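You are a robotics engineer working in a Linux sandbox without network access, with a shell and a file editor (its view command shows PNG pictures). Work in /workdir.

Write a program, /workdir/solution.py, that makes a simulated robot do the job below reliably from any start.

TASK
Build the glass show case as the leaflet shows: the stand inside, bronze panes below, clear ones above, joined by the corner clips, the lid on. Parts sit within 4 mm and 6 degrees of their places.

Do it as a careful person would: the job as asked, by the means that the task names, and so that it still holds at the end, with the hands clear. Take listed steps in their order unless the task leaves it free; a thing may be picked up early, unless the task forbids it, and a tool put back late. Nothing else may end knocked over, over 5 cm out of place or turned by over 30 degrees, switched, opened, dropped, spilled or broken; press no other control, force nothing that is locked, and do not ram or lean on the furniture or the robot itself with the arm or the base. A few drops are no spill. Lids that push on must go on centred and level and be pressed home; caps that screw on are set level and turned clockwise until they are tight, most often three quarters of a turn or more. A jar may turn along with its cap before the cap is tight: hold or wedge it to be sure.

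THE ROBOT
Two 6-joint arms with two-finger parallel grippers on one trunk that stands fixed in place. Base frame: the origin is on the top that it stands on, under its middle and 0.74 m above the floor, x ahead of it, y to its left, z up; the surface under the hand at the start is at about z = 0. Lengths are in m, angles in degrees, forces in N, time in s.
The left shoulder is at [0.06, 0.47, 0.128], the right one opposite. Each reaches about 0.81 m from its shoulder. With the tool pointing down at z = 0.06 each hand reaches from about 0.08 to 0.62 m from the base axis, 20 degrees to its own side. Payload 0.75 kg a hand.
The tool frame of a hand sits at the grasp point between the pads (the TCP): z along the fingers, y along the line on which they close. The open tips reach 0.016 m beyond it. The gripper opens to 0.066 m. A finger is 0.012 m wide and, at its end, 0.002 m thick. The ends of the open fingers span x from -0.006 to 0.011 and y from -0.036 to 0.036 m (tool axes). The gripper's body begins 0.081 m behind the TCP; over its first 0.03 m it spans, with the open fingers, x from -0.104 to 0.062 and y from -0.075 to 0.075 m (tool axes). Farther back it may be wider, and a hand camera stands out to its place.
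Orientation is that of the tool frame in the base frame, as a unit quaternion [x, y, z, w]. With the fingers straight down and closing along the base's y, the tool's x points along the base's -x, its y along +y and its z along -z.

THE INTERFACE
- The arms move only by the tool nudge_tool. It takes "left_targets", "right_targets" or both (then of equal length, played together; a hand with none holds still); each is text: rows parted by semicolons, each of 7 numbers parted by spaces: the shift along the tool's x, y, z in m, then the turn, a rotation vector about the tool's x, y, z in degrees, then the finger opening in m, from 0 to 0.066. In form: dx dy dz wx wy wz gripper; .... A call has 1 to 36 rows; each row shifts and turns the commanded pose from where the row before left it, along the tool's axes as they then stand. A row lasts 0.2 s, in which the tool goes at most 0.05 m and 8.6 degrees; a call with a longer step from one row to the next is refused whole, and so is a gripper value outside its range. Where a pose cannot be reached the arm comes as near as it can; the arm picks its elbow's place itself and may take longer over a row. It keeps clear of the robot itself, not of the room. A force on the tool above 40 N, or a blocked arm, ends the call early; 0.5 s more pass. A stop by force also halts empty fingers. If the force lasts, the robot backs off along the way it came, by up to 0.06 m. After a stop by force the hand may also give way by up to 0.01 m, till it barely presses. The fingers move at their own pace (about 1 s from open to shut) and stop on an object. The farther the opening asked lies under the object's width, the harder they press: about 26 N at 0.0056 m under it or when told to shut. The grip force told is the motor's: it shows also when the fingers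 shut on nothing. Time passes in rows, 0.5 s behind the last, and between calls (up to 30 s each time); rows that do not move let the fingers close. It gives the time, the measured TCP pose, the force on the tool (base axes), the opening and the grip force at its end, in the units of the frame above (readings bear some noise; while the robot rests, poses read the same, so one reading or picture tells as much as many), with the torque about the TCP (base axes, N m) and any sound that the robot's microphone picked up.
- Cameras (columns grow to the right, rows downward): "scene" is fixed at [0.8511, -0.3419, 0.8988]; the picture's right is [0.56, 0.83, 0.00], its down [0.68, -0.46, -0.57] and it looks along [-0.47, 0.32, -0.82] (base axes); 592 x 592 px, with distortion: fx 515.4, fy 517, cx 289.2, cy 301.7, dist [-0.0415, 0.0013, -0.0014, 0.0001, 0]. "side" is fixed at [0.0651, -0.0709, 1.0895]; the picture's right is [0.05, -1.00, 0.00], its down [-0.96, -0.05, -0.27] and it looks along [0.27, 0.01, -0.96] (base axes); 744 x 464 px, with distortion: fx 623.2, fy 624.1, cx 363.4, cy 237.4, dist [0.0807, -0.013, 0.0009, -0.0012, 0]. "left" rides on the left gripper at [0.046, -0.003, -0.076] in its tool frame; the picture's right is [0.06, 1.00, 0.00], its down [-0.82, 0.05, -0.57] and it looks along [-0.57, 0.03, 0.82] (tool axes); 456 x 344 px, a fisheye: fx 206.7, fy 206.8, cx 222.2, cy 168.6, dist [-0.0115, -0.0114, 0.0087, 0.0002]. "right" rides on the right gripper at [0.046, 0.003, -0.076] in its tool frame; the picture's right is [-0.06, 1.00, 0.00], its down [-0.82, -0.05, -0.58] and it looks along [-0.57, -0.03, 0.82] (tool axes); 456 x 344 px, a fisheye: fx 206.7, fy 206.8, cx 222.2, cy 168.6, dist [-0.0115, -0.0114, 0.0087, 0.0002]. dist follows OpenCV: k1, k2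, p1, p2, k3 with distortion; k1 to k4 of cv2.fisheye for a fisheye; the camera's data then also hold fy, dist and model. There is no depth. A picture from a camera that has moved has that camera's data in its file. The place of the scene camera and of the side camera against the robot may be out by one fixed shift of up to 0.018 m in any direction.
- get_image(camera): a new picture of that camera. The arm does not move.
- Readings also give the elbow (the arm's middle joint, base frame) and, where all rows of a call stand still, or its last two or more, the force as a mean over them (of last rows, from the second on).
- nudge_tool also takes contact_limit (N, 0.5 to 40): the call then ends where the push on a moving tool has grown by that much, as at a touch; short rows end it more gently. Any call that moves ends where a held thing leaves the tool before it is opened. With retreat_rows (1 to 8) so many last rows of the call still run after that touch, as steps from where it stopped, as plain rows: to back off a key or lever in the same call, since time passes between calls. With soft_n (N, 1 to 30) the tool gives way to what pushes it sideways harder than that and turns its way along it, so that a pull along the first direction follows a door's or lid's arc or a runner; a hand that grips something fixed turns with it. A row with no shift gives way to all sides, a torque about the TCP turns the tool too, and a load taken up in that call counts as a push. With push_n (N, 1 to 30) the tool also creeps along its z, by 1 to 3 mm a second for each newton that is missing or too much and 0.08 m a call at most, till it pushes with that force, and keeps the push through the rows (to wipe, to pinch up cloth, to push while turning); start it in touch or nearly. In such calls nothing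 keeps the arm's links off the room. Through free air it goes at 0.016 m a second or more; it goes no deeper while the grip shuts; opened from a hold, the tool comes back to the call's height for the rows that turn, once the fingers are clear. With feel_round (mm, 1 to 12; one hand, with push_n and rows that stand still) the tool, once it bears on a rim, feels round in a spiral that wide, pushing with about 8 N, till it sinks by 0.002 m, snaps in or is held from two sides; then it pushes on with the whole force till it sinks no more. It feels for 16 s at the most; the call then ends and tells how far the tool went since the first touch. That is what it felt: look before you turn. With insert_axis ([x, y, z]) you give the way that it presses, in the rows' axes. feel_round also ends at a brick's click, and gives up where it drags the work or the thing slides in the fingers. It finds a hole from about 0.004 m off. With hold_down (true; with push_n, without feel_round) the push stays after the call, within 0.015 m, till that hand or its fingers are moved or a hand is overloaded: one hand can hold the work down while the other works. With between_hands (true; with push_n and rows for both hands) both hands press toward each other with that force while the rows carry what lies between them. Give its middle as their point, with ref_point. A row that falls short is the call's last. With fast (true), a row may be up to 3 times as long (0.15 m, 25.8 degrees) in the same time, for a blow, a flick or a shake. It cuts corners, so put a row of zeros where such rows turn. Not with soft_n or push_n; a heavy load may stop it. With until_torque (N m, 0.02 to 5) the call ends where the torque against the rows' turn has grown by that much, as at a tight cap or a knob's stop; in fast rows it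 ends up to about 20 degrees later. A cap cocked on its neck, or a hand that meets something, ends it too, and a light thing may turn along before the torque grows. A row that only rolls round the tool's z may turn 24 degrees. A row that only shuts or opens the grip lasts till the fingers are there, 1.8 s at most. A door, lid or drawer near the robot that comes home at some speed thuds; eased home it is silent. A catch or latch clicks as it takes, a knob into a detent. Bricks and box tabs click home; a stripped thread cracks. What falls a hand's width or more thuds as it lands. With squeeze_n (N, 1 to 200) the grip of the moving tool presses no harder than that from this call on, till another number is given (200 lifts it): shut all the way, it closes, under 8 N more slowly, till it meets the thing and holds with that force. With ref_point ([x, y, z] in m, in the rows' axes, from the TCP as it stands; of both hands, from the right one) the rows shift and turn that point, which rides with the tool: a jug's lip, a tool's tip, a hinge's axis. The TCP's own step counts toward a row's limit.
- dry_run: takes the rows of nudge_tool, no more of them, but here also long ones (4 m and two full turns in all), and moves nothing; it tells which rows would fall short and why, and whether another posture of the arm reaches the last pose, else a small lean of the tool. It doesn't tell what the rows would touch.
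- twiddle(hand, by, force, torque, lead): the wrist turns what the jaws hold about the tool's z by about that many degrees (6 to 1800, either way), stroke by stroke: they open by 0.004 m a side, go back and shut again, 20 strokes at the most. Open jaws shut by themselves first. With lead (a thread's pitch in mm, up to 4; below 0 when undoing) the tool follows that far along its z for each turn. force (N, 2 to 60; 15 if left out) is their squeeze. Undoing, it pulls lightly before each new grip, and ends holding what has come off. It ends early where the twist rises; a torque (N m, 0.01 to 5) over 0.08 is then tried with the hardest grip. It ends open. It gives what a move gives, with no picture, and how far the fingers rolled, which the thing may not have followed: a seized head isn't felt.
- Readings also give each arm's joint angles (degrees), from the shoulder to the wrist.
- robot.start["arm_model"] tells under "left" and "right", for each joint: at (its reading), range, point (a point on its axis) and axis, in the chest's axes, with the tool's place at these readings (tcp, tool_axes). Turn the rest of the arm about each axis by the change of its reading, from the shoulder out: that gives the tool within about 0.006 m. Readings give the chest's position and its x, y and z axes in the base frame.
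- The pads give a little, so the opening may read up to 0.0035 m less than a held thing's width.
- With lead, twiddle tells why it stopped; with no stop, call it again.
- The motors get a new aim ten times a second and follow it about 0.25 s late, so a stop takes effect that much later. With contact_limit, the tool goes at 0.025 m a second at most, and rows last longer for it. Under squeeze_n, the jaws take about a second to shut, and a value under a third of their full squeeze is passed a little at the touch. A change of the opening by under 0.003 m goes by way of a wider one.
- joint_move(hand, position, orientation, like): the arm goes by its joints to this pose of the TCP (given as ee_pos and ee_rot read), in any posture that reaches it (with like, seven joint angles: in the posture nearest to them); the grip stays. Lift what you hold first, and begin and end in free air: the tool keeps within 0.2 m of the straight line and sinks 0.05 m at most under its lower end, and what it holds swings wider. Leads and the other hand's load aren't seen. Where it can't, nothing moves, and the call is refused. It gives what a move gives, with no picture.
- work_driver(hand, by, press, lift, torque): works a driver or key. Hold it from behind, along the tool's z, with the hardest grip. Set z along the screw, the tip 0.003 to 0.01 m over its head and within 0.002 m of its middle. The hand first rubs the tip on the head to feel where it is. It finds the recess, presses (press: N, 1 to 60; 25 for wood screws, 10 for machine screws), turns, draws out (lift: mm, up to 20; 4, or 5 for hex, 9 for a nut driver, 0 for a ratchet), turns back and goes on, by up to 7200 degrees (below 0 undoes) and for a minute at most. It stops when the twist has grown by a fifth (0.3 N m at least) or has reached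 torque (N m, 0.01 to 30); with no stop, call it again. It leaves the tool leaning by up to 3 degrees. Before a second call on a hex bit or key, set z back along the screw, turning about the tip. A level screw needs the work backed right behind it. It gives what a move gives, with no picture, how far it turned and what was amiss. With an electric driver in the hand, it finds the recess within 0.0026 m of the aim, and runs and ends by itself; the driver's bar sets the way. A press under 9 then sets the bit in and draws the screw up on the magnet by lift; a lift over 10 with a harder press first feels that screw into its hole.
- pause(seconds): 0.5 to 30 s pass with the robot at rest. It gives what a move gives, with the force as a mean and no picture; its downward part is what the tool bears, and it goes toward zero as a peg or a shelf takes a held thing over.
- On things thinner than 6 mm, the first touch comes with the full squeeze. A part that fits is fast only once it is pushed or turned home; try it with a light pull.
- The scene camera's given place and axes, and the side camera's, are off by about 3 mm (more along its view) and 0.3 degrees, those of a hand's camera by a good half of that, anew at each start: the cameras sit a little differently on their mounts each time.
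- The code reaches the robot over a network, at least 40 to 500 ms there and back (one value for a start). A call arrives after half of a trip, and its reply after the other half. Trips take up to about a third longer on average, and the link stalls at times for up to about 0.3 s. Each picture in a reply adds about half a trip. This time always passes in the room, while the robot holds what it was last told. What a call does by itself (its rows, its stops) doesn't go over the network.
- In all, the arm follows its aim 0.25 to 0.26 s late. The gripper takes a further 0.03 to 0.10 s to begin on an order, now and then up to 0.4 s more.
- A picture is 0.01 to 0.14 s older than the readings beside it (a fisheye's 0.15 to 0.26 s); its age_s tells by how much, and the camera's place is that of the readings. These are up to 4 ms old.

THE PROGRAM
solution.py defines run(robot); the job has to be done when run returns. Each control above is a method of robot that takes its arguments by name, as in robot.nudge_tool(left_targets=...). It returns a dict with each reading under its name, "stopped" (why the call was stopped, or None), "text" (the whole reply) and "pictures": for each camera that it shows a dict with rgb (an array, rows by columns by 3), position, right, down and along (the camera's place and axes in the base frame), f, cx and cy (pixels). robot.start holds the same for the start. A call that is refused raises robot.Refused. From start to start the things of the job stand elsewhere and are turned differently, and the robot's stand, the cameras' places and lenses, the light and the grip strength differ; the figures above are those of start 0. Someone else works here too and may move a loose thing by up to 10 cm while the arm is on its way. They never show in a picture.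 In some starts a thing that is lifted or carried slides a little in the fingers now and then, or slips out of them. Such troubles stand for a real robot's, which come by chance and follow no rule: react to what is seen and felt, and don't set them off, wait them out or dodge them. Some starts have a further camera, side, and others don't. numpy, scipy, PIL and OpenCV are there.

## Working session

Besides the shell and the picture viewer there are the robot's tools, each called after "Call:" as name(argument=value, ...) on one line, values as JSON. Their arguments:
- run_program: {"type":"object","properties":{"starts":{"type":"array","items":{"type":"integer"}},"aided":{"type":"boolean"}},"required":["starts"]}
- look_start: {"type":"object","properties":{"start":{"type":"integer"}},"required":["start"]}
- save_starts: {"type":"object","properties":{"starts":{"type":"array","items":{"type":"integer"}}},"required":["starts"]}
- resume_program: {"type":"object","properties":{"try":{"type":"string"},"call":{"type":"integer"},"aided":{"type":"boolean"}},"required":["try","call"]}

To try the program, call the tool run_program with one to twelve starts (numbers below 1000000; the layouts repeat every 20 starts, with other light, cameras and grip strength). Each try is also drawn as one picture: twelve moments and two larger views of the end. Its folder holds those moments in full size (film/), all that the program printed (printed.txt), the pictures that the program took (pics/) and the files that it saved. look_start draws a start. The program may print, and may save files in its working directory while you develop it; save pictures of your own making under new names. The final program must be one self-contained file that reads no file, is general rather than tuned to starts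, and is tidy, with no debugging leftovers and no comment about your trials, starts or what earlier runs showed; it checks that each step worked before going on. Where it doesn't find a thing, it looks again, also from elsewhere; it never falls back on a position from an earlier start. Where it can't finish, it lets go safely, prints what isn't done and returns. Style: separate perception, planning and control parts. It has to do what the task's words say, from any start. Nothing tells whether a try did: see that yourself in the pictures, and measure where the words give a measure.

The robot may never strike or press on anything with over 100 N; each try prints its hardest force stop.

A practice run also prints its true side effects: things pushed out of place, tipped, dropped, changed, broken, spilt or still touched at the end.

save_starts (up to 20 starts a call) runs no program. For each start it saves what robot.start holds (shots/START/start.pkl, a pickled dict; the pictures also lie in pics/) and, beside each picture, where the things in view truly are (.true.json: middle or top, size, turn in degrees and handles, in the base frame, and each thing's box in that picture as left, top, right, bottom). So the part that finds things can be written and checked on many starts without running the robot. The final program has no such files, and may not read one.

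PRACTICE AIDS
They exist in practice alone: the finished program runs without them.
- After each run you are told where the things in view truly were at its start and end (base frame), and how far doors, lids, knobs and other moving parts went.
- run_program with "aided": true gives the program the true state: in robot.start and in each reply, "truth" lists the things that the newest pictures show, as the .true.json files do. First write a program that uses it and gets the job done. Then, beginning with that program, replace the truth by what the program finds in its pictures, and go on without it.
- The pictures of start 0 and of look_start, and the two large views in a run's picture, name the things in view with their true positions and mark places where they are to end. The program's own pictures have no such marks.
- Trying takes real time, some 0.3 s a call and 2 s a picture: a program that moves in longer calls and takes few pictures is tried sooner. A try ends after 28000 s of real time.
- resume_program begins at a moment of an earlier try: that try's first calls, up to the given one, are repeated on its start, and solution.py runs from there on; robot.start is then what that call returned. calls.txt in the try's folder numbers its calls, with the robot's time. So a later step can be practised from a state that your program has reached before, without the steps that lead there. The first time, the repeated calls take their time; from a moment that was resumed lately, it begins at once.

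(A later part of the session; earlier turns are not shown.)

View /workdir/runs/020_start348/film.png

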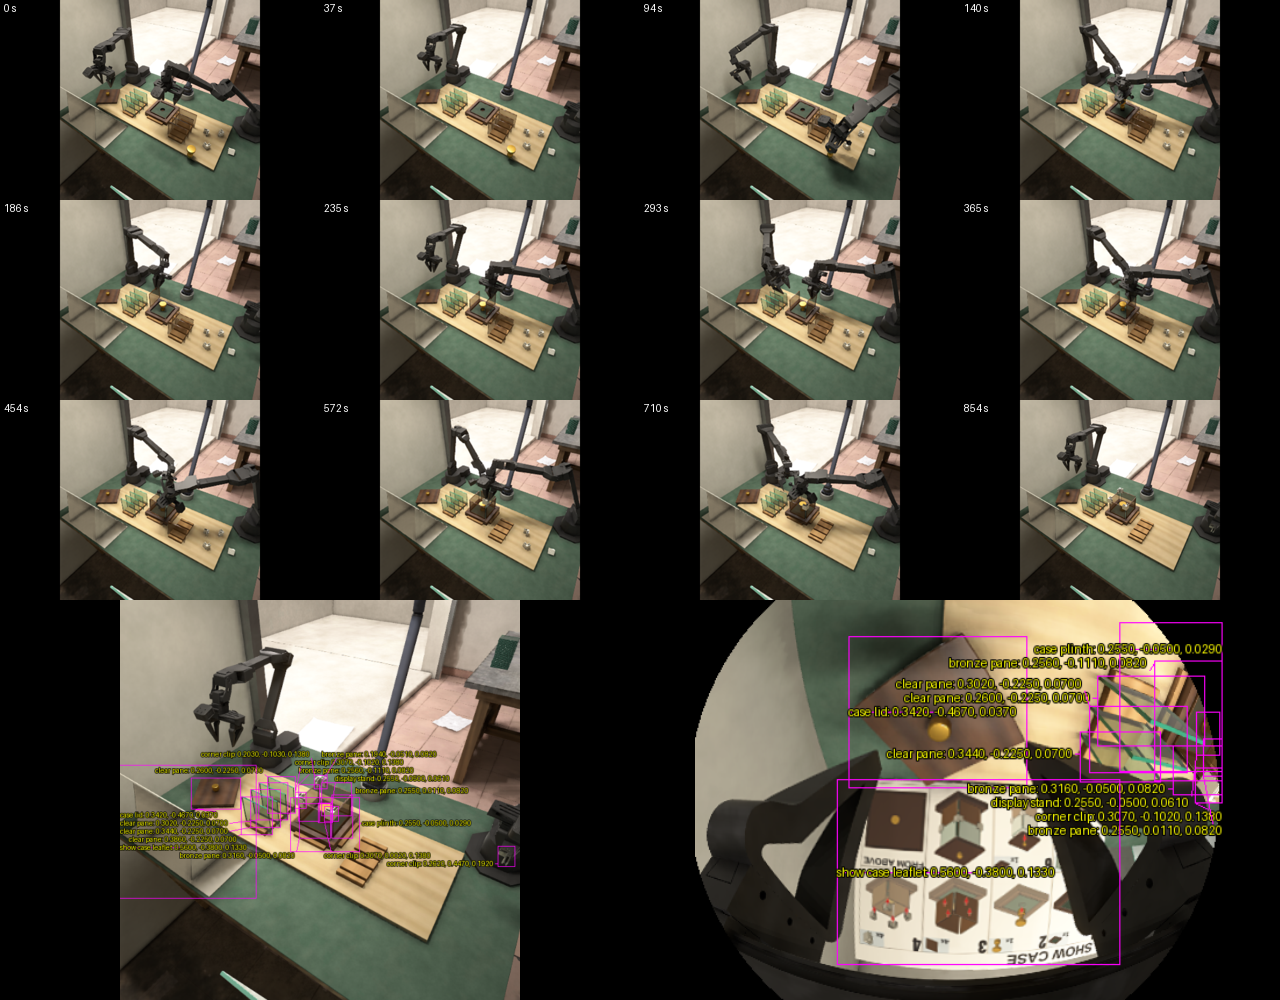

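```bash
cd /workdir; cat dev/pic.py; cat dev/meas.py; cat dev/tr.py; sed -n '/^344 CHECKED/,/^363 TROUBLE/p' runs/020_start348/trace.txt | cut -c1-200; python3 dev/tr.py 20:348 clip 344 363 | cut -c1-200 | tail -30
```

```text
# usage: pic.py run:start:call ... [s=scale] [c=cols] -> v/a.png (white-balanced pictures)
exec(open('dev/lib.py').read())
ims=[];opt=dict(a.split('=') for a in sys.argv[1:] if '=' in a);cache={}
for a in sys.argv[1:]:
    if '=' in a: continue
    r,s,cs=a.split(':');d='runs/%03d_start%s'%(int(r),s)
    if d not in cache: cache={d:load(d)}
    L=cache[d]
    for c in cs.split(','):
        c=int(c);cam=L[c][1]['camera'];v=View(L[c][2]['pictures'][cam],white_balance(L[0][2]['pictures'][cam]))
        im=show(v,None,float(opt.get('s',1.4)),float(opt.get('g',1)));cv2.putText(im,f'{s}:{c}',(4,16),0,.55,(255,255,0),1);ims.append(im)
save('v/a.png',ims,int(opt.get('c',2)))
# usage: meas.py run [idx ...]  : redo measure calls; compare with truth; draw those listed
exec(open('dev/lib.py').read())
run=sys.argv[1];want=[int(a) for a in sys.argv[2:] if a.isdigit()];L=load(run);ims=[]
TR={'stand':'display stand','clip':'corner clip','lid':'case lid'}
CEN={'stand':(0,0,.034),'clip':(.009,.009,0),'lid':(0,0,.0215)}
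pl=[t for l in L for t in (l[2].get('truth') or []) if t['name']=='case plinth']
for tag,i,b in snaps(run):
    if tag!='measure' or (want and i not in want): continue
    ROBOT=Replay(L,i);S,views,guesses,*rest=thaw(b)
    for v in views: refill(v,L)
    guesses={p:(g[0],np.diag(p.shape.slack) if p.shape is BRONZE and p.holder is None else g[1]) for p,g in guesses.items()}
    r=S.measure(views,guesses,*rest);o=[]
    for p,f in r.items():
        c=apply(f.pose,CEN.get(p.shape.name,(0,0,.0545)));s='%s %.2f/%d'%(p.shape.name,f.support,f.count)
        T=[t for v in views for t in (L[v.index][2].get('truth') or []) if t['name']==TR.get(p.shape.name,p.shape.name)]
        if T:
            t=min(T,key=lambda t:np.linalg.norm(np.array(t['centre'])-(*pl[0]['centre'][:2],0)-c))
            s+=' err %s tilt %.1f/%d'%(((c-t['centre']+(*pl[0]['centre'][:2],0))/MM).round(1),np.degrees(np.arccos(abs(f.pose[2,2]))),t['tilt'])
        o.append(s)
    print(i,' | '.join(o))
    if want:
        for v in views:
            if 'z' in sys.argv:
                u=v.project(list(r.values())[0].pose[None,:3,3])[0];u=np.clip(u,(75,57),(381,287));ims.append(show(v,FITS[-1],6,crop=(u[0]-75,u[1]-57,u[0]+75,u[1]+57)))
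            else: ims.append(show(v,FITS[-1],2))
if ims: save('v/a.png',ims,2)
# usage: tr.py run:start name a b : truth of things with that name over calls a..b, when it changes
exec(open('dev/lib.py').read())
L=load(sys.argv[1]);pl=np.array([t for l in L for t in (l[2].get('truth') or []) if t['name']=='case plinth'][0]['centre'])*(1,1,0);seen=[]
for i,l in enumerate(L):
    for t in l[2].get('truth') or []:
        k=(tuple(((np.array(t['centre'])-pl)/MM).round().astype(int).tolist()),t['yaw'],t['tilt'])
        if sys.argv[2] in t['name'] and k not in seen:
            seen.append(k)
            if int(sys.argv[3])<=i<=int(sys.argv[4]): print(i,*k,end=' ; ')
print()
344 CHECKED clip 0.4 0.2 -0.7 0.0 0.4 0.3
344 FETCH clip left from 38.7 461.8 21.1 rest 2 lean 36 t 1625
345    moved l 24 off 2.2 1.2 -0.1 -0.0 -0.1 -0.1 
346    meas clip sup 0.76 n 102 d -0.3 -0.0 -1.0 0.6 0.1 -0.3
346    judged clip 0.79 38.7 462.8 21.3
347    moved l 8 off 1.4 0.8 -0.4 -0.2 0.1 0.2 
349    moved l 5 off 1.5 0.3 -0.4 -0.1 -0.2 -0.1 
350    meas clip sup 0.68 n 119 d -0.4 -0.5 0.2 -0.9 0.8 -0.5
350    meas clip sup 0.59 n 115 d -0.8 -1.0 1.4 2.9 -2.9 -0.3
350    hold 1.5 0.2 -1.1 -0.4 -1.2 -0.3
350 DELIVER left to -61.0 61.0 138.0 final cost 2.4 lean 54
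350 insert
351    moved l 30 off 1.0 -0.5 3.1 -0.6 -0.2 0.4 
352    moved r 7 off 0.9 -0.0 -1.2 -0.2 0.0 -0.1 
352   watcher at 12.4 -108.1 127.0
354    meas clip sup 0.16 n 232 d 0.1 -0.1 -0.9 1.6 -2.4 -0.9
354    meas bronze pane sup 0.73 n 52 d -0.3 0.0 0.0 -0.1 -0.0 0.0
354    meas bronze pane sup 0.79 n 57 d -0.2 -0.0 0.0 0.1 -0.0 0.1
354    meas clip sup 0.24 n 243 d 1.1 0.9 -5.7 8.4 -6.1 1.1
354    meas clip sup 0.22 n 251 d -1.9 -0.5 -6.4 2.2 -0.9 0.2
354    meas clip sup 0.24 n 249 d -2.9 -2.8 -7.0 -2.3 3.6 0.6
354    meas clip sup 0.24 n 248 d 1.1 0.8 -9.6 8.3 -6.1 1.1
354    meas clip sup 0.24 n 224 d 1.2 1.4 -10.2 6.6 -4.6 0.9
354    meas clip sup 0.20 n 234 d 1.1 1.1 -11.0 5.6 -1.9 1.2
354    meas clip sup 0.20 n 254 d 1.6 2.2 1.8 -2.9 3.4 0.9
354    meas clip sup 0.25 n 248 d -1.2 -1.0 0.6 -2.2 3.7 0.6
354    meas clip sup 0.24 n 244 d 1.2 0.8 -1.8 8.4 -6.0 1.2
354    meas clip sup 0.24 n 237 d -0.3 0.2 -2.2 5.3 -4.1 0.8
354    meas clip sup 0.21 n 237 d -1.4 -1.5 -4.3 5.5 -2.1 1.2
354    meas clip sup 0.25 n 247 d -0.3 0.0 0.0 0.1 0.6 0.1
354    meas bronze pane sup 0.72 n 52 d -0.3 0.0 0.0 -0.1 -0.0 0.0
354    meas bronze pane sup 0.78 n 56 d -0.2 -0.0 0.0 0.1 -0.0 0.1
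354    hold 9.4 0.4 3.5 -1.5 -14.7 0.6
354   survey keys 3.8 3.1 38.6 | 3.6 2.9 39.0 rot 10.8 -9.3 0.7 seat -0.2 -0.3 0.0 -0.0 0.0 0.0 w 27.7
354 TROUBLE the clip has slid in the fingers
354 recover
354 DELIVER left to -192.6 198.9 15.5 regrip cost 0.4 lean 39
355    moved l 12 off 0.8 -1.2 -0.2 -0.5 -0.2 0.2 
356    meas clip sup 0.12 n 112 d 2.1 0.8 -1.1 -0.5 -1.5 -0.5
356    meas clip sup 0.15 n 110 d 2.7 1.1 1.9 -4.5 2.5 -0.7
356    meas clip sup 0.08 n 110 d 2.7 3.1 2.6 0.6 0.0 0.2
356    meas clip sup 0.11 n 113 d 0.4 -0.3 4.0 -3.9 3.0 -0.3
356    meas clip sup 0.14 n 108 d 2.5 0.9 -1.7 -3.2 1.3 -0.6
356    meas clip sup 0.21 n 105 d 8.2 6.1 -1.4 -1.8 1.3 -0.4
356    meas clip sup 0.38 n 150 d -0.3 0.2 0.2 -4.5 7.2 0.5
356    meas clip sup 0.06 n 105 d 6.0 6.7 1.8 2.0 -0.9 0.1
356    meas clip sup 0.10 n 108 d 2.4 1.8 6.1 -2.5 2.7 0.1
356    meas clip sup 0.15 n 112 d 3.2 1.8 4.9 -7.2 4.7 -0.6
356    meas clip sup 0.26 n 106 d 8.5 7.1 1.3 -4.7 3.5 -0.1
356    meas clip sup 0.28 n 98 d 13.3 12.4 1.4 3.9 -4.2 -0.0
356    meas clip sup 0.39 n 149 d -0.2 -0.1 0.0 0.2 0.3 0.2
356    hold 10.8 0.3 -1.8 -1.6 29.5 1.8
357    moved l 13 off -1.1 -0.5 8.2 -0.1 0.2 0.0 
358    moved l 2 off -1.2 -0.7 8.4 0.2 0.0 0.0 
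359    moved l 2 off -1.1 -1.1 8.5 0.5 0.0 -0.0 
362 TROUBLE the left arm: stopped in row 6 (left hand): the force on the tool passed its limit at 40 N (the readings are from after the stop); the commanded pose is now the measured one
362 recover
363    moved l 8 off -0.2 -0.4 -2.2 0.1 0.4 0.1 contact
363 TROUBLE there is no way to move the clip
348 (41, 462, 8) -169.0 90 ; 349 (42, 462, 42) -169.0 90 ; 351 (-51, 53, 177) 45.0 13 ; 352 (-52, 51, 178) 45.0 13 ; 355 (-178, 199, 51) 94.0 1 ; 357 (-172, 200, 37) 96.0 43 ; 358 (-172, 199, 37) 96.0
```

```bash
cd /workdir; cat src/40_shapes.py
```

```text
# ======================================================================================
# The things: their shapes (in mm), their edges as cameras see them, and how they are held and fitted
# ======================================================================================

QUARTERS = [turn(EZ, k * np.pi / 2) for k in range(4)]
NORMALS = np.array([quarter[:3, 0] for quarter in QUARTERS])
BOARD_TOP, PLINTH_TOP, WALL_LINE = 15 * MM, 43 * MM, 61 * MM

Grip = collections.namedtuple("Grip", "tool width")
Entry = collections.namedtuple("Entry", "touch dip path")


def square(reach, height, length=None):
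    """The four sides of a square about the z axis, in the order of NORMALS."""
    length = reach if length is None else length
    return np.array([apply(quarter, [(reach, -length, height), (reach, length, height)]) for quarter in QUARTERS]) * MM


def grips_at(point, closing, approach, tilts, width):
    """Grips on one point, leaning about the closing line, with the camera on either side."""
    ways = [(rot(closing, tilt * DEG) @ approach, side * closing) for tilt in tilts for side in (1, -1)]
    return [Grip(frame(np.c_[np.cross(y, z), y, z], np.array(point) * MM) @ shift(*-PAD), width * MM) for z, y in ways]


def turned_grips(grips, turns):
    return [Grip(pose @ grip.tool, grip.width) for pose in turns for grip in grips]


def resting(body, pose):
    """The pose lowered until the body stands on z = 0, centred over the origin."""
    points = apply(pose, body.points)
    return shift(*-(points.max(0) + points.min(0))[:2] / 2, -points[:, 2].min()) @ pose


class Bench:
    """What stays put: the table and what is around it, the board with the plinth and the racks, and the leaflet."""

    BOARD = ((-135, 195), (-420, 420), (0, 15))
    plinth = box((-82, 82), (-82, 82), (15, 43))
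    racks = union([box((-12, 149), (132 * side, 218 * side), (15, 31)) for side in (1, -1)])
    leaflet = hull([(x, y, z) for x, z in ((200, 0), (345, 270), (410, 270), (410, 0)) for y in (-570, -95)])
    table = box((-900, 900), (-1200, 1200), (-50, 0))
    walls = union([box((-900, 900), (-800, -608), (0, 1200)), box((420, 600), (-800, 900), (0, 1200)),
                   box((100, 600), (660, 900), (0, 1200))])
    fittings = union([box((-97, 97), (-97, 97), (15, 25)), plinth, racks, leaflet])
    hiders = union([box(*BOARD), plinth, racks, leaflet])
    body = union([table, block(*BOARD), fittings, walls])
    TABLE = np.array([0.385, 0.595])
    RIM = np.array([(195, -420, 15), (195, 420, 15), (-135, 420, 15), (-135, -420, 15)]) * MM

    def marks(self, eye):
        rim = np.stack([self.RIM, np.roll(self.RIM, -1, 0)], 1)
        toward = NORMALS @ eye.point
        far = toward < (self.RIM * NORMALS).sum(1)
        marks = eye.lines(rim[far], NORMALS[far], cue(TAN, 0.4, -0.8))
        far, near = toward < 0.082, toward > 0.09
        marks += eye.lines(square(82, 43)[far], NORMALS[far], BRIGHTER)
        marks += eye.lines(square(82, 43)[near], NORMALS[near], ANY, 0.2)
        marks += eye.lines(square(82, 25, 56)[near], NORMALS[near], BRIGHTER, 0.2)
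        marks += eye.lines(square(54.7, 43), NORMALS, cue(GREEN, 1), 0.3)
        marks += eye.lines(square(64.6, 43, 55), NORMALS, BRIGHTER, 0.3)
        return marks + eye.circle(15.2 * MM, PLINTH_TOP, ANY, 0.5)


class Fingers:
    """The two edges of each finger that the hand's own camera sees against the background."""

    EDGES = np.array([[(-3.36, 0.46, 10.9), (-24.25, 6.26, -46.6)], [(8.36, 2.83, 14.4), (14.2, 15.1, -14.3)]]) * MM
    OUTWARD = np.array([(-1, -1, 0), (0, 1, 1)])

    def __init__(self, width):
        self.edges = self.EDGES + EY * width / 2

    def marks(self, eye):
        mirror = np.array([1, -1, 1])
        return eye.lines([self.edges, self.edges * mirror], np.r_[self.OUTWARD, self.OUTWARD * mirror], BRIGHTER)


class Lathed:
    """A round brass piece, from the radii and heights of its profile."""

    def __init__(self, profile):
        self.profile = np.array(profile, float)
        self.body = self.solid(32)

    def solid(self, count):
        rings = [ring(radius, height, count) for radius, height in self.profile]
        return union([hull(np.r_[low, high]) for low, high in zip(rings, rings[1:])])

    def marks(self, eye):
        bearing, distance = np.arctan2(eye.point[1], eye.point[0]), np.hypot(*eye.point[:2]) / MM
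        sides = [[rot(EZ, bearing + side * np.arccos(min(1, low[0] / distance))) @ (low[0], 0, end[1]) for end in (low, high)]
                 for low, high in zip(self.profile, self.profile[1:]) if low[0] == high[0] for side in (1, -1)]
        marks = eye.lines(np.array(sides) * MM, contrast=cue(BRASS, 1))
        for radius, height in self.profile * MM:
            marks += eye.circle(radius, height, cue(BRASS, 1))
        return eye.outline(marks, self.body)


class Shape:
    """A kind of part.

    places: its poses in the finished case. twins: the turns that leave it as it is. rests: how it can lie about,
    the way it is built in first. keys: the points that enter first, depth: how far they enter, and binds: how firmly
    it holds a neighbour along its axes. slack: how far it may be off its place once it is built in. play: how much
    wider than the part the fingers open, and off_centre: how far from the planned point they may hold it.
    """

    opaque = True
    round_grip = False
    twins = [np.eye(4)]
    rests = tints = ()
    depth = 14 * MM
    binds = np.ones(3)
    play, leeway, off_centre = 20 * MM, 1.8 * MM, 7 * MM
    usual_support, swell = 0.38, 0
    in_hand = mm_deg(2, 0.6, 2, 1.5, 3, 1)
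    sliding, longest_slide = mm_deg(2, 0, 2, 0, 3, 0), 8

    def apart(self, pose, other):
        """By how much two poses differ, at the point where they differ most."""
        points = self.body.points
        return min(np.linalg.norm(apply(pose @ twin, points) - apply(other, points), axis=1).max() for twin in self.twins)

    def entry(self, attempt):
        """Relative to its place: the pose in which it comes to the opening, how far it dips, and its way on."""
        return Entry(shift(0, 0, self.depth), 7 * MM, [])


class Stand(Shape):
    """Its origin is the middle of its foot's underside."""

    name = "stand"
    round_grip = True
    lathed = Lathed([(15, 0), (15, 20), (8, 26), (8, 50), (22, 56), (22, 68)])
    body = union([cylinder(15, 0, 24), cylinder(8, 24, 50, 6), cylinder(22.3, 52, 68)])
    solid = lathed.body
    twins = [turn(EZ, k * 15 * DEG) for k in range(24)]
    places = [shift(0, 0, 27 * MM)]
    depth = 16 * MM
    rests = [np.eye(4), resting(solid, turn(EY, 82.9 * DEG)), resting(solid, turn(EY, np.pi))]
    turns = (10, 360, 10)
    tints, darkest = [BRASS], 0
    grips = turned_grips(grips_at((0, 0, 60), EY, -EZ, (0, 15, 30, 45, 60, 82), 44), twins)
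    keys = ring(12, 0, 4) * MM
    slack = mm_deg(0.3, 0.3, 0.3, 0.7, 0.7, 0.01)

    def marks(self, eye):
        return self.lathed.marks(eye) + eye.circle(15 * MM, 20 * MM, ANY, 0.7) + eye.circle(22 * MM, 68 * MM, ANY, 0.4)

    def entry(self, attempt):
        """It dips in with one side of its foot and wobbles, so that the hole's rim centres it."""
        def leaning(bearing, back, sunk):
            heading = turn(EZ, (100 * attempt + bearing) * DEG)
            return heading @ shift(-back * MM, 0, self.depth - sunk * MM) @ turn(EY, 6 * DEG) @ inverse(heading)

        wobble = [leaning(bearing, 0, 3) for bearing in range(0, 241, 60)]
        return Entry(leaning(0, 1, -1.6), 3 * MM, wobble + [shift(0, 0, self.depth - 7.5 * MM)])


class Pane(Shape):
    """Its origin is the middle of its lower edge, its y its normal."""

    opaque = False
    body = solid = box((-54.5, 54.5), (-2.25, 2.25), (0, 109))
    edges = apply(shift(0, 0, 54.5 * MM) @ turn(EX, np.pi / 2), np.r_[square(54.5, 2.25), square(54.5, -2.25)])
    twins = QUARTERS[::2]
    grips = turned_grips(grips_at((0, 0, 92), EY, -EZ, (0, 15, 30), 5) + grips_at((5, 0, 95), EY, -EZ, (42,), 5)
                         + grips_at((22, 0, 94), EY, -EZ, (30, 42, 52), 5) + grips_at((36, 0, 93), EY, -EZ, (52, 61, 70), 5), twins)
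    keys = np.array([(-54.5, 0, 0), (54.5, 0, 0)]) * MM
    binds = np.array([0.3, 1, 1])
    in_hand = mm_deg(2, 0.4, 2, 0.45, 3, 0.5)
    in_rack = mm_deg(1.2, 0.7, 0.3, 1.4, 0.15, 0.4)
    sliding, longest_slide = mm_deg(5, 0, 5, 0, 2, 0), 18
    usual_support, swell = 0.64, 0.8
    play = 16 * MM

    def __init__(self, name, rim_contrast, quarters, level, depth, slack):
        self.name, self.rim_contrast, self.depth, self.slack = name, rim_contrast, depth * MM, slack
        self.places = [QUARTERS[k] @ shift(0, WALL_LINE, level * MM) for k in quarters]

    def marks(self, eye):
        return eye.outline(eye.lines(self.edges, contrast=self.rim_contrast, weights=0.5), self.body)

    def entry(self, attempt):
        """It goes in with one corner first, slides up to the end of the gap, and then comes level."""
        side, across = (-1) ** attempt, (0, 0, 1.5, -1.5)[attempt % 4] * MM

        def slanted(angle, beyond, sunk):
            corner = shift(side * beyond * MM, across, self.depth - sunk * MM)
            return corner @ about(side * self.keys[1], turn(EY, side * angle * DEG))

        return Entry(slanted(4, -3, 0), 5 * MM, [slanted(4, 2.5, 5), slanted(0, 1.5, 8)])


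class Clip(Shape):
    """Its origin is the middle of its post; its slotted arms run along x and y."""

    name = "clip"
    CUE = cue(WHITE, 1, -0.2, 0.25)
    SWAP = frame(np.array([[0.0, 1, 0], [1, 0, 0], [0, 0, -1]]))
    WALL = [(5.7, 15.5), (4.7, 15.5), (2.8, 11), (2.8, -11), (4.7, -15.5), (5.7, -15.5)]
    arm = union([hull([(x, side * y, z) for x in (5, 23.6) for y, z in wall]) for wall in [WALL] for side in (1, -1)]
                + [box((5, 23.6), (-3, 3), (-1.5, 1.5))])
    solid = union([box((-5.7, 5.7), (-5.7, 5.7), (-15.5, 15.5)), arm, arm.at(SWAP)])
    body = union([box((-5.7, 23.6), (-5.7, 5.7), (-15.5, 15.5)), box((-5.7, 5.7), (-5.7, 23.6), (-15.5, 15.5))])
    twins = [np.eye(4), SWAP]
    places = [quarter @ shift(-WALL_LINE, -WALL_LINE, 138 * MM) for quarter in QUARTERS]
    rests = [resting(body, np.eye(4)), resting(body, turn(EX, np.pi / 2)),
             resting(body, turn(EX, np.pi / 2) @ turn(EZ, -135 * DEG))]
    turns = (360, 360, 360)
    tints, darkest = [GREY], 0.27
    grips = turned_grips(grips_at((17.5, 0, 5), EY, -EZ, (0, 15, 30, 45, 60), 11.4)
                         + grips_at((17.5, 0, -5), EY, EZ, (0, -15, -30, -45, -60), 11.4)
                         + grips_at((17.5, 0, 0), EY, -EX, (0,), 11.4)
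                         + grips_at((7.4, 7.4, 7), unit(EX - EY), -EZ, (38, 45, 54, 63), 41.4), twins)
    keys = np.array([(16, 0, -15.5), (0, 16, -15.5)]) * MM
    slack = mm_deg(1.5, 1.5, 0.4, 1, 1, 1)
    play, off_centre = 16 * MM, 4.5 * MM

    def __init__(self):
        walls = np.array([[(y * side, z) for y, z in self.WALL] for side in (1, -1)])
        ends = np.concatenate([np.full((2, 6, 1), 23.6), walls], 2)
        lines = [np.stack([ends, np.roll(ends, 1, 1)], 2), np.stack([ends, ends - (17.9, 0, 0)], 2),
                 [[(x, -5.7, z), (x, 5.7, z)] for x, z in corners((-5.7, 5.7), (-15.5, 15.5))],
                 [[(23.6, -2.8, z), (23.6, 2.8, z)] for z in (-1.5, 1.5)]]
        lines = np.concatenate([np.reshape(group, (-1, 2, 3)) for group in lines]) * MM
        upright = np.array([[(x, x, -15.5), (x, x, 15.5)] for x in (-5.7, 5.7)]) * MM
        self.edges = np.r_[lines, apply(self.SWAP, lines), upright]

    def marks(self, eye):
        return eye.outline(eye.lines(self.edges, contrast=self.CUE), self.solid, creases=0.6)

    def entry(self, attempt):
        """It starts a little outside its place, so that the post clears the panes' ends; later attempts scan around that."""
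        outside = np.array([(1, 1), (1.9, 0.3), (1, 1), (0.3, 1.9), (2.1, 2.1), (-0.2, -0.2)])[attempt % 6] * MM
        return Entry(shift(*-outside, self.depth), 7.5 * MM, [])


class Lid(Shape):
    """Its origin is the middle of its skirt's lower edge."""

    name = "lid"
    round_grip = True
    knob = Lathed([(12, 28), (12, 42.5)])
    plate = union([box((-76, 76), (-76, 76), (8.3, 18)), box((-70.5, 70.5), (-70.5, 70.5), (0, 8.3))])
    body = solid = union([plate, cylinder(12, 18, 43)])
    twins = QUARTERS
    places = [shift(0, 0, 240 * MM)]
    rests = [np.eye(4)]
    turns = (90,)
    tints, darkest = [BROWN, BRASS], 0
    grips = turned_grips(grips_at((0, 0, 34), EY, -EZ, (0, 15, 30, 45), 24), Stand.twins)
    keys = np.array([apply(quarter, (61, 0, 0)) for quarter in QUARTERS]) * MM
    depth = 8 * MM
    slack = mm_deg(2, 2, 0.5, 0.5, 0.5, 1)

    def marks(self, eye):
        edges = eye.lines(np.r_[square(76, 18), square(76, 8.3), square(70.5, 0)], contrast=cue(BROWN, 0.6, 0.5))
        return eye.outline(edges, self.plate) + self.knob.marks(eye)

    def entry(self, attempt):
        """It dips a little, and comes level on the rest of its way."""
        return Entry(shift(0, 0, self.depth), 5 * MM, [np.eye(4)])


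BENCH, STAND, CLIP, LID = Bench(), Stand(), Clip(), Lid()
BRONZE = Pane("bronze pane", cue(AMBER, 1, 0.4, 0.2), (2, 0, 3, 1), 27.3, 15.7, mm_deg(0.5, 0.35, 0.2, 0.3, 0.1, 0.2))
CLEAR = Pane("clear pane", cue(AQUA, 1, 0.15, 0.2), (0, 2, 3, 1), 139, 14.5, mm_deg(1.2, 1.5, 0.4, 1.8, 0.3, 0.7))
BUILD_ORDER = (STAND, BRONZE, CLIP, CLEAR, LID)
RACK_SLOTS = [(shape, shift((5 + 42 * index) * MM, side * 175 * MM, BOARD_TOP) @ turn(EZ, np.pi / 2))
              for shape, side in ((BRONZE, 1), (CLEAR, -1)) for index in range(4)]
```

```bash
cd /workdir; for s in 342 362; do echo == $s; grep -v "moved\|judged\|meas \|lined\|stroked" runs/020_start$s/trace.txt | sed -n '/FETCH clip/,/FETCH clear/p' | grep -v "survey\|watcher\|true_up\|let_go\|insert"| cut -c1-160 | awk 'BEGIN{h=0} /hold/{h++; if(h>2) next} !/hold/{h=0} {print}' ; done; python3 dev/pic.py 20:348:346,350,353,354 s=1.3 c=2
```

```text
== 342
197 FETCH clip left from -24.4 294.8 31.3 rest 0 lean 0 t 1055
203    hold 0.5 -0.6 0.7 -0.2 1.4 0.1
203 DELIVER left to 61.0 61.0 138.0 final cost 0.2 lean 0
207    hold 0.2 -0.1 0.5 0.2 0.4 -0.2
211    hold 0.1 -0.1 0.7 0.1 0.9 0.2
216   ENTERED
220 CHECKED clip -0.6 0.4 -0.3 0.6 -0.6 0.2
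220 FETCH clip left from 99.1 344.9 31.4 rest 0 lean 15 t 1151
226    hold -3.2 -0.6 5.7 0.4 -4.8 0.4
229 TROUBLE the clip lay badly in the fingers
229 recover
230 search
238 FETCH clip left from -8.5 403.3 31.5 rest 0 lean 14 t 1228
244    hold -3.9 -0.1 7.2 0.5 -4.7 0.7
247 TROUBLE the clip lay badly in the fingers
247 recover
248 search
256 FETCH clip left from 99.3 347.4 31.7 rest 0 lean 30 t 1306
263    hold 0.6 0.3 8.0 0.0 -35.0 0.1
266 TROUBLE the clip lay badly in the fingers
266 recover
267 search
275 FETCH clip left from -7.9 403.7 32.4 rest 0 lean 31 t 1387
281    hold -0.8 -0.6 3.5 1.3 -2.3 -0.3
281 DELIVER left to -61.0 -61.0 138.0 final cost 0.9 lean 30
287    hold 0.4 -0.2 1.9 0.0 -1.8 0.2
292    hold 1.3 -0.4 1.3 0.6 -1.3 -0.3
304   ENTERED
308 CHECKED clip -0.6 0.3 0.2 -0.9 0.1 -1.4
308 FETCH clip left from 98.5 347.7 31.6 rest 0 lean 30 t 1511
314    hold -0.5 -0.5 1.2 0.4 0.2 -0.2
314 DELIVER left to 61.0 -61.0 138.0 final cost 1.1 lean 30
318    hold -0.2 -0.4 0.1 -0.2 -0.0 0.2
322    hold -0.4 -0.4 0.2 -0.3 0.1 0.1
332   ENTERED
336 CHECKED clip -0.2 0.1 -0.3 0.1 0.2 -0.1
336 FETCH clip left from 88.2 444.6 21.7 rest 2 lean 27 t 1612
343    hold 0.8 0.1 2.1 0.3 -0.0 0.7
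343 DELIVER left to -61.0 61.0 138.0 final cost 2.7 lean 63
347    hold 0.3 0.2 2.2 0.7 0.7 1.4
350    hold -0.1 0.1 2.2 0.7 0.9 1.3
351   FAILED
354    hold -0.2 -0.0 2.5 1.0 1.0 1.4
358    hold 0.4 0.3 2.6 1.4 1.3 1.2
358   ENTERED
362 CHECKED clip -0.3 -0.1 -0.1 -0.3 -0.3 -0.5
362 FETCH clear pane right from 131.0 -175.0 15.0 rest - lean 15 t 1708
== 362
263 FETCH clip left from -24.4 294.8 31.0 rest 0 lean 0 t 1477
270    hold -0.4 -0.4 0.1 0.3 1.2 0.2
270 DELIVER left to -61.0 61.0 138.0 final cost 0.2 lean 0
274    hold 0.5 0.2 -0.8 -0.2 0.1 -0.4
279    hold 0.6 0.1 -0.8 -0.0 -0.2 -0.6
283   ENTERED
287 CHECKED clip -0.5 -0.3 0.0 -0.3 -0.2 0.1
287 FETCH clip left from -8.1 403.6 31.9 rest 0 lean 15 t 1567
293    hold 1.2 -0.2 0.2 0.1 -0.7 0.3
293 DELIVER left to -61.0 -61.0 138.0 final cost 0.3 lean 15
300    hold 1.4 -0.0 0.3 0.5 -1.2 -0.1
307    hold 1.8 -0.1 0.1 0.5 -1.6 -0.2
312   ENTERED
316 CHECKED clip -0.4 -0.2 -0.3 0.2 -0.1 -0.2
316 FETCH clip left from 99.2 345.2 31.2 rest 0 lean 30 t 1718
322    hold 1.5 0.4 -1.5 0.6 0.3 0.1
322 DELIVER left to 61.0 -61.0 138.0 final cost 0.6 lean 30
326    hold 2.2 0.1 -0.3 0.7 3.3 0.7
332    hold 2.1 0.2 -0.7 0.2 3.4 0.5
333   FAILED
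336    hold 2.2 0.1 -0.8 0.3 3.8 0.7
339   FAILED
343    hold 1.9 0.2 -0.4 0.6 3.5 0.1
350    hold 2.0 0.3 -0.8 -0.4 3.4 0.8
350   ENTERED
354 CHECKED clip -0.1 -0.1 0.2 -0.0 -0.9 0.8
354 FETCH clip left from 88.3 444.7 21.0 rest 2 lean 36 t 1855
360    hold -0.1 0.5 2.4 -0.6 3.8 -0.6
360 DELIVER left to 61.0 61.0 138.0 final cost 2.4 lean 54
364    hold 0.5 0.2 0.6 -6.3 -2.9 -3.2
369    hold 1.5 -0.2 0.7 -1.3 0.7 0.1
370 recover
371 DELIVER left to 61.0 61.0 138.0 final cost 1.2 lean 55
376    hold -0.3 0.6 0.7 -1.4 -2.2 0.0
383    hold 1.3 -0.1 0.7 -0.2 1.5 -0.9
387   FAILED
390    hold -0.6 0.3 0.7 -2.2 0.6 0.5
396    hold -0.6 0.4 0.5 -2.5 -0.3 0.1
399   FAILED
403    hold 3.7 0.8 0.2 0.9 0.8 -0.5
403 TROUBLE the clip has slid in the fingers
403 recover
404 DELIVER left to 81.1 392.6 30.5 regrip cost 0.7 lean 55
406    hold 0.4 -0.3 -2.9 3.1 3.3 -1.9
411 FETCH clip left from 82.7 392.7 30.5 rest 0 lean 0 t 2083
413 TROUBLE the clip is not where it was
413 recover
414 search
422 FETCH clip left from 75.6 381.0 31.2 rest 0 lean 0 t 2131
428    hold -0.9 0.1 0.5 0.2 1.8 -0.2
428 DELIVER left to 61.0 61.0 138.0 final cost 0.2 lean 0
433    hold -0.4 -0.0 0.5 0.4 0.9 0.7
440    hold -0.1 0.1 0.4 0.3 1.0 0.2
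449   FAILED
452    hold -0.1 0.0 0.9 0.4 1.4 0.8
456   FAILED
460    hold -0.5 0.4 0.5 -0.0 0.6 0.5
467    hold -0.5 0.4 1.5 -0.1 0.9 0.6
467   ENTERED
471 CHECKED clip -0.7 0.1 -0.6 0.3 1.0 0.1
471 FETCH clear pane right from 131.0 -175.0 15.0 rest - lean 15 t 2259
```

View /workdir/v/a.png

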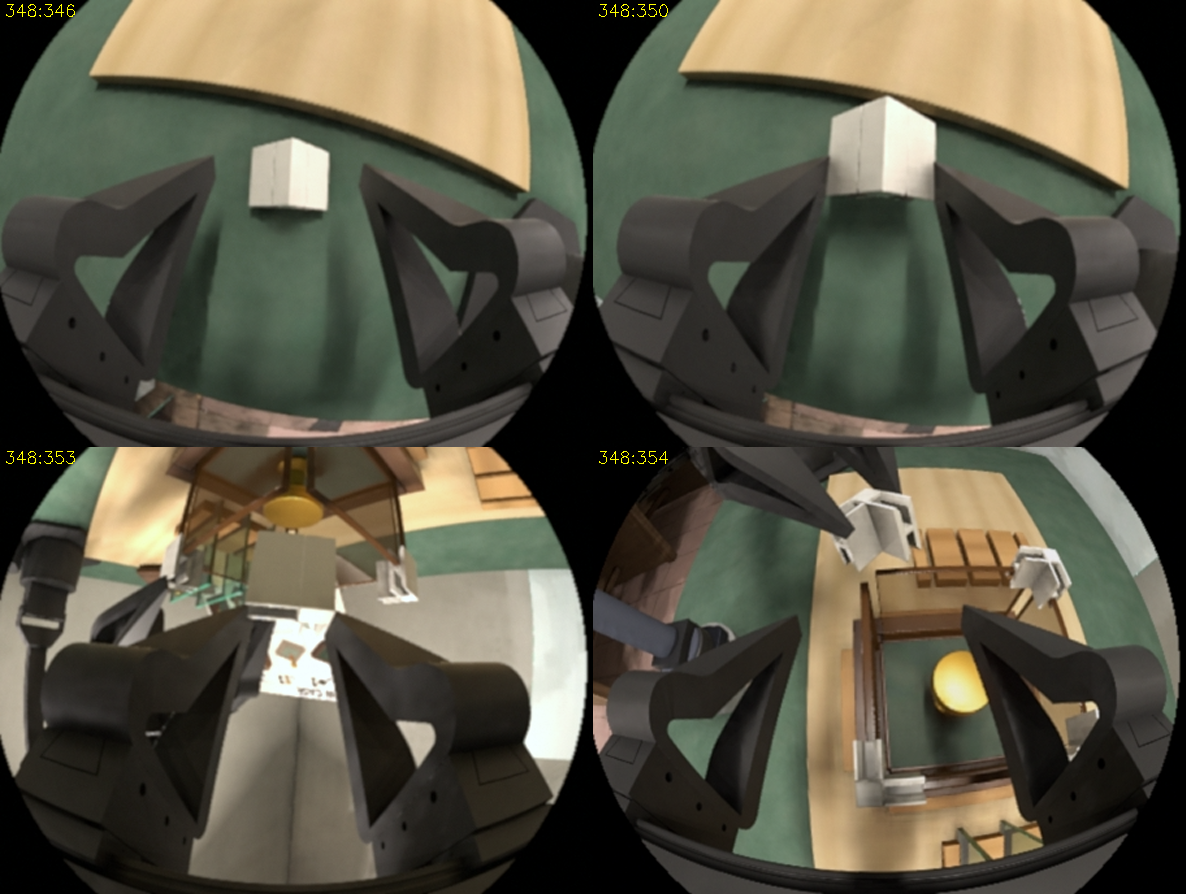

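```bash
cd /workdir; sed -n '/^471 CHECKED/,$p' runs/020_start362/trace.txt | grep -v judged | cut -c1-200 | head -24; python3 dev/tr.py 20:362 clear 470 490 | cut -c1-600; grep -h "slipped out\|left the tool" runs/01[5-9]*/trace.txt runs/020*/trace.txt -H | cut -c1-130; grep -n "PAD\b *=" src/*.py
```

```text
471 CHECKED clip -0.7 0.1 -0.6 0.3 1.0 0.1
471 FETCH clear pane right from 131.0 -175.0 15.0 rest - lean 15 t 2259
472    moved r 32 off 0.2 0.8 1.9 0.2 -0.3 0.1 
473    meas clear pane sup 0.75 n 65 d -0.1 -0.3 0.0 -0.1 -0.0 -0.1
474    moved r 7 off 0.8 -0.1 1.3 -0.1 -0.2 -0.1 
476    moved r 5 off 0.0 -0.7 -1.5 -0.2 0.1 -0.3 
476 DELIVER right to -0.0 -61.0 139.0 final cost 0.3 lean 15
476 insert
477    moved l 16 off 0.8 0.1 0.9 0.1 0.3 -0.1 
480 TROUBLE the right arm: stopped in row 26 (right hand): the held thing left the tool; the commanded pose is now the measured one
480 recover
482    moved r 12 off -0.4 -0.8 0.7 0.0 -0.3 0.4 contact
482 search
483    moved r 15 off 0.8 -2.1 0.5 0.1 -0.2 0.0 
485    moved r 13 off -0.2 -0.6 -0.6 -0.1 -0.1 0.1 
486   unlocated right
487    moved r 7 off 0.2 -0.2 -0.3 0.2 -0.0 -0.1 
489    moved r 2 off 0.0 -0.8 0.3 -0.1 0.0 -0.0 
490   unlocated right
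490    meas clear pane sup 0.06 n 54 d 1.7 -0.0 -0.0 0.4 0.1 -0.0
490    meas clear pane sup 0.08 n 54 d 0.2 -0.2 0.2 -0.3 0.0 -0.0
490    meas clear pane sup 0.10 n 56 d 0.0 0.0 0.0 -2.8 0.0 -0.1
490    meas clear pane sup 0.12 n 9 d 0.0 0.1 0.0 -0.1 -0.0 -0.0
490    meas clear pane sup 0.01 n 8 d -0.0 -0.0 0.0 0.1 -0.0 -0.0
476 (131, -176, 81) -90.0 0 ; 477 (132, -176, 83) -90.0 0 ; 478 (1, -175, 70) -90.0 5 ; 478 (51, -175, 70) -90.0 5 ; 478 (93, -175, 70) -90.0 5 ; 478 (39, -101, 143) 24.0 74 ; 
runs/018_start308/trace.txt:164 TROUBLE the right arm: stopped in row 1 (left hand): the held thing left the tool; the commanded p
runs/018_start308/trace.txt:428 TROUBLE the left arm: stopped in row 6 (left hand): the held thing left the tool; the commanded po
runs/019_start328/trace.txt:278 TROUBLE the left arm: stopped in row 6 (left hand): the held thing left the tool; the commanded po
runs/019_start331/trace.txt:31 TROUBLE the left arm: stopped in row 11 (left hand): the held thing left the tool; the commanded po
runs/019_start331/trace.txt:127 TROUBLE the bronze pane slipped out of the left hand
runs/019_start336/trace.txt:89 TROUBLE the bronze pane slipped out of the right hand
runs/020_start340/trace.txt:429 TROUBLE the clear pane slipped out of the right hand
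runs/020_start349/trace.txt:441 TROUBLE the right arm: stopped in row 13 (right hand): the held thing left the tool; the commanded
runs/020_start350/trace.txt:29 TROUBLE the left arm: stopped in row 7 (left hand): the held thing left the tool; the commanded pos
runs/020_start352/trace.txt:365 TROUBLE the clear pane slipped out of the right hand
runs/020_start362/trace.txt:480 TROUBLE the right arm: stopped in row 26 (right hand): the held thing left the tool; the commanded
src/20_robot.py:7:PAD = np.array([2.7, 0, 11]) * MM
```

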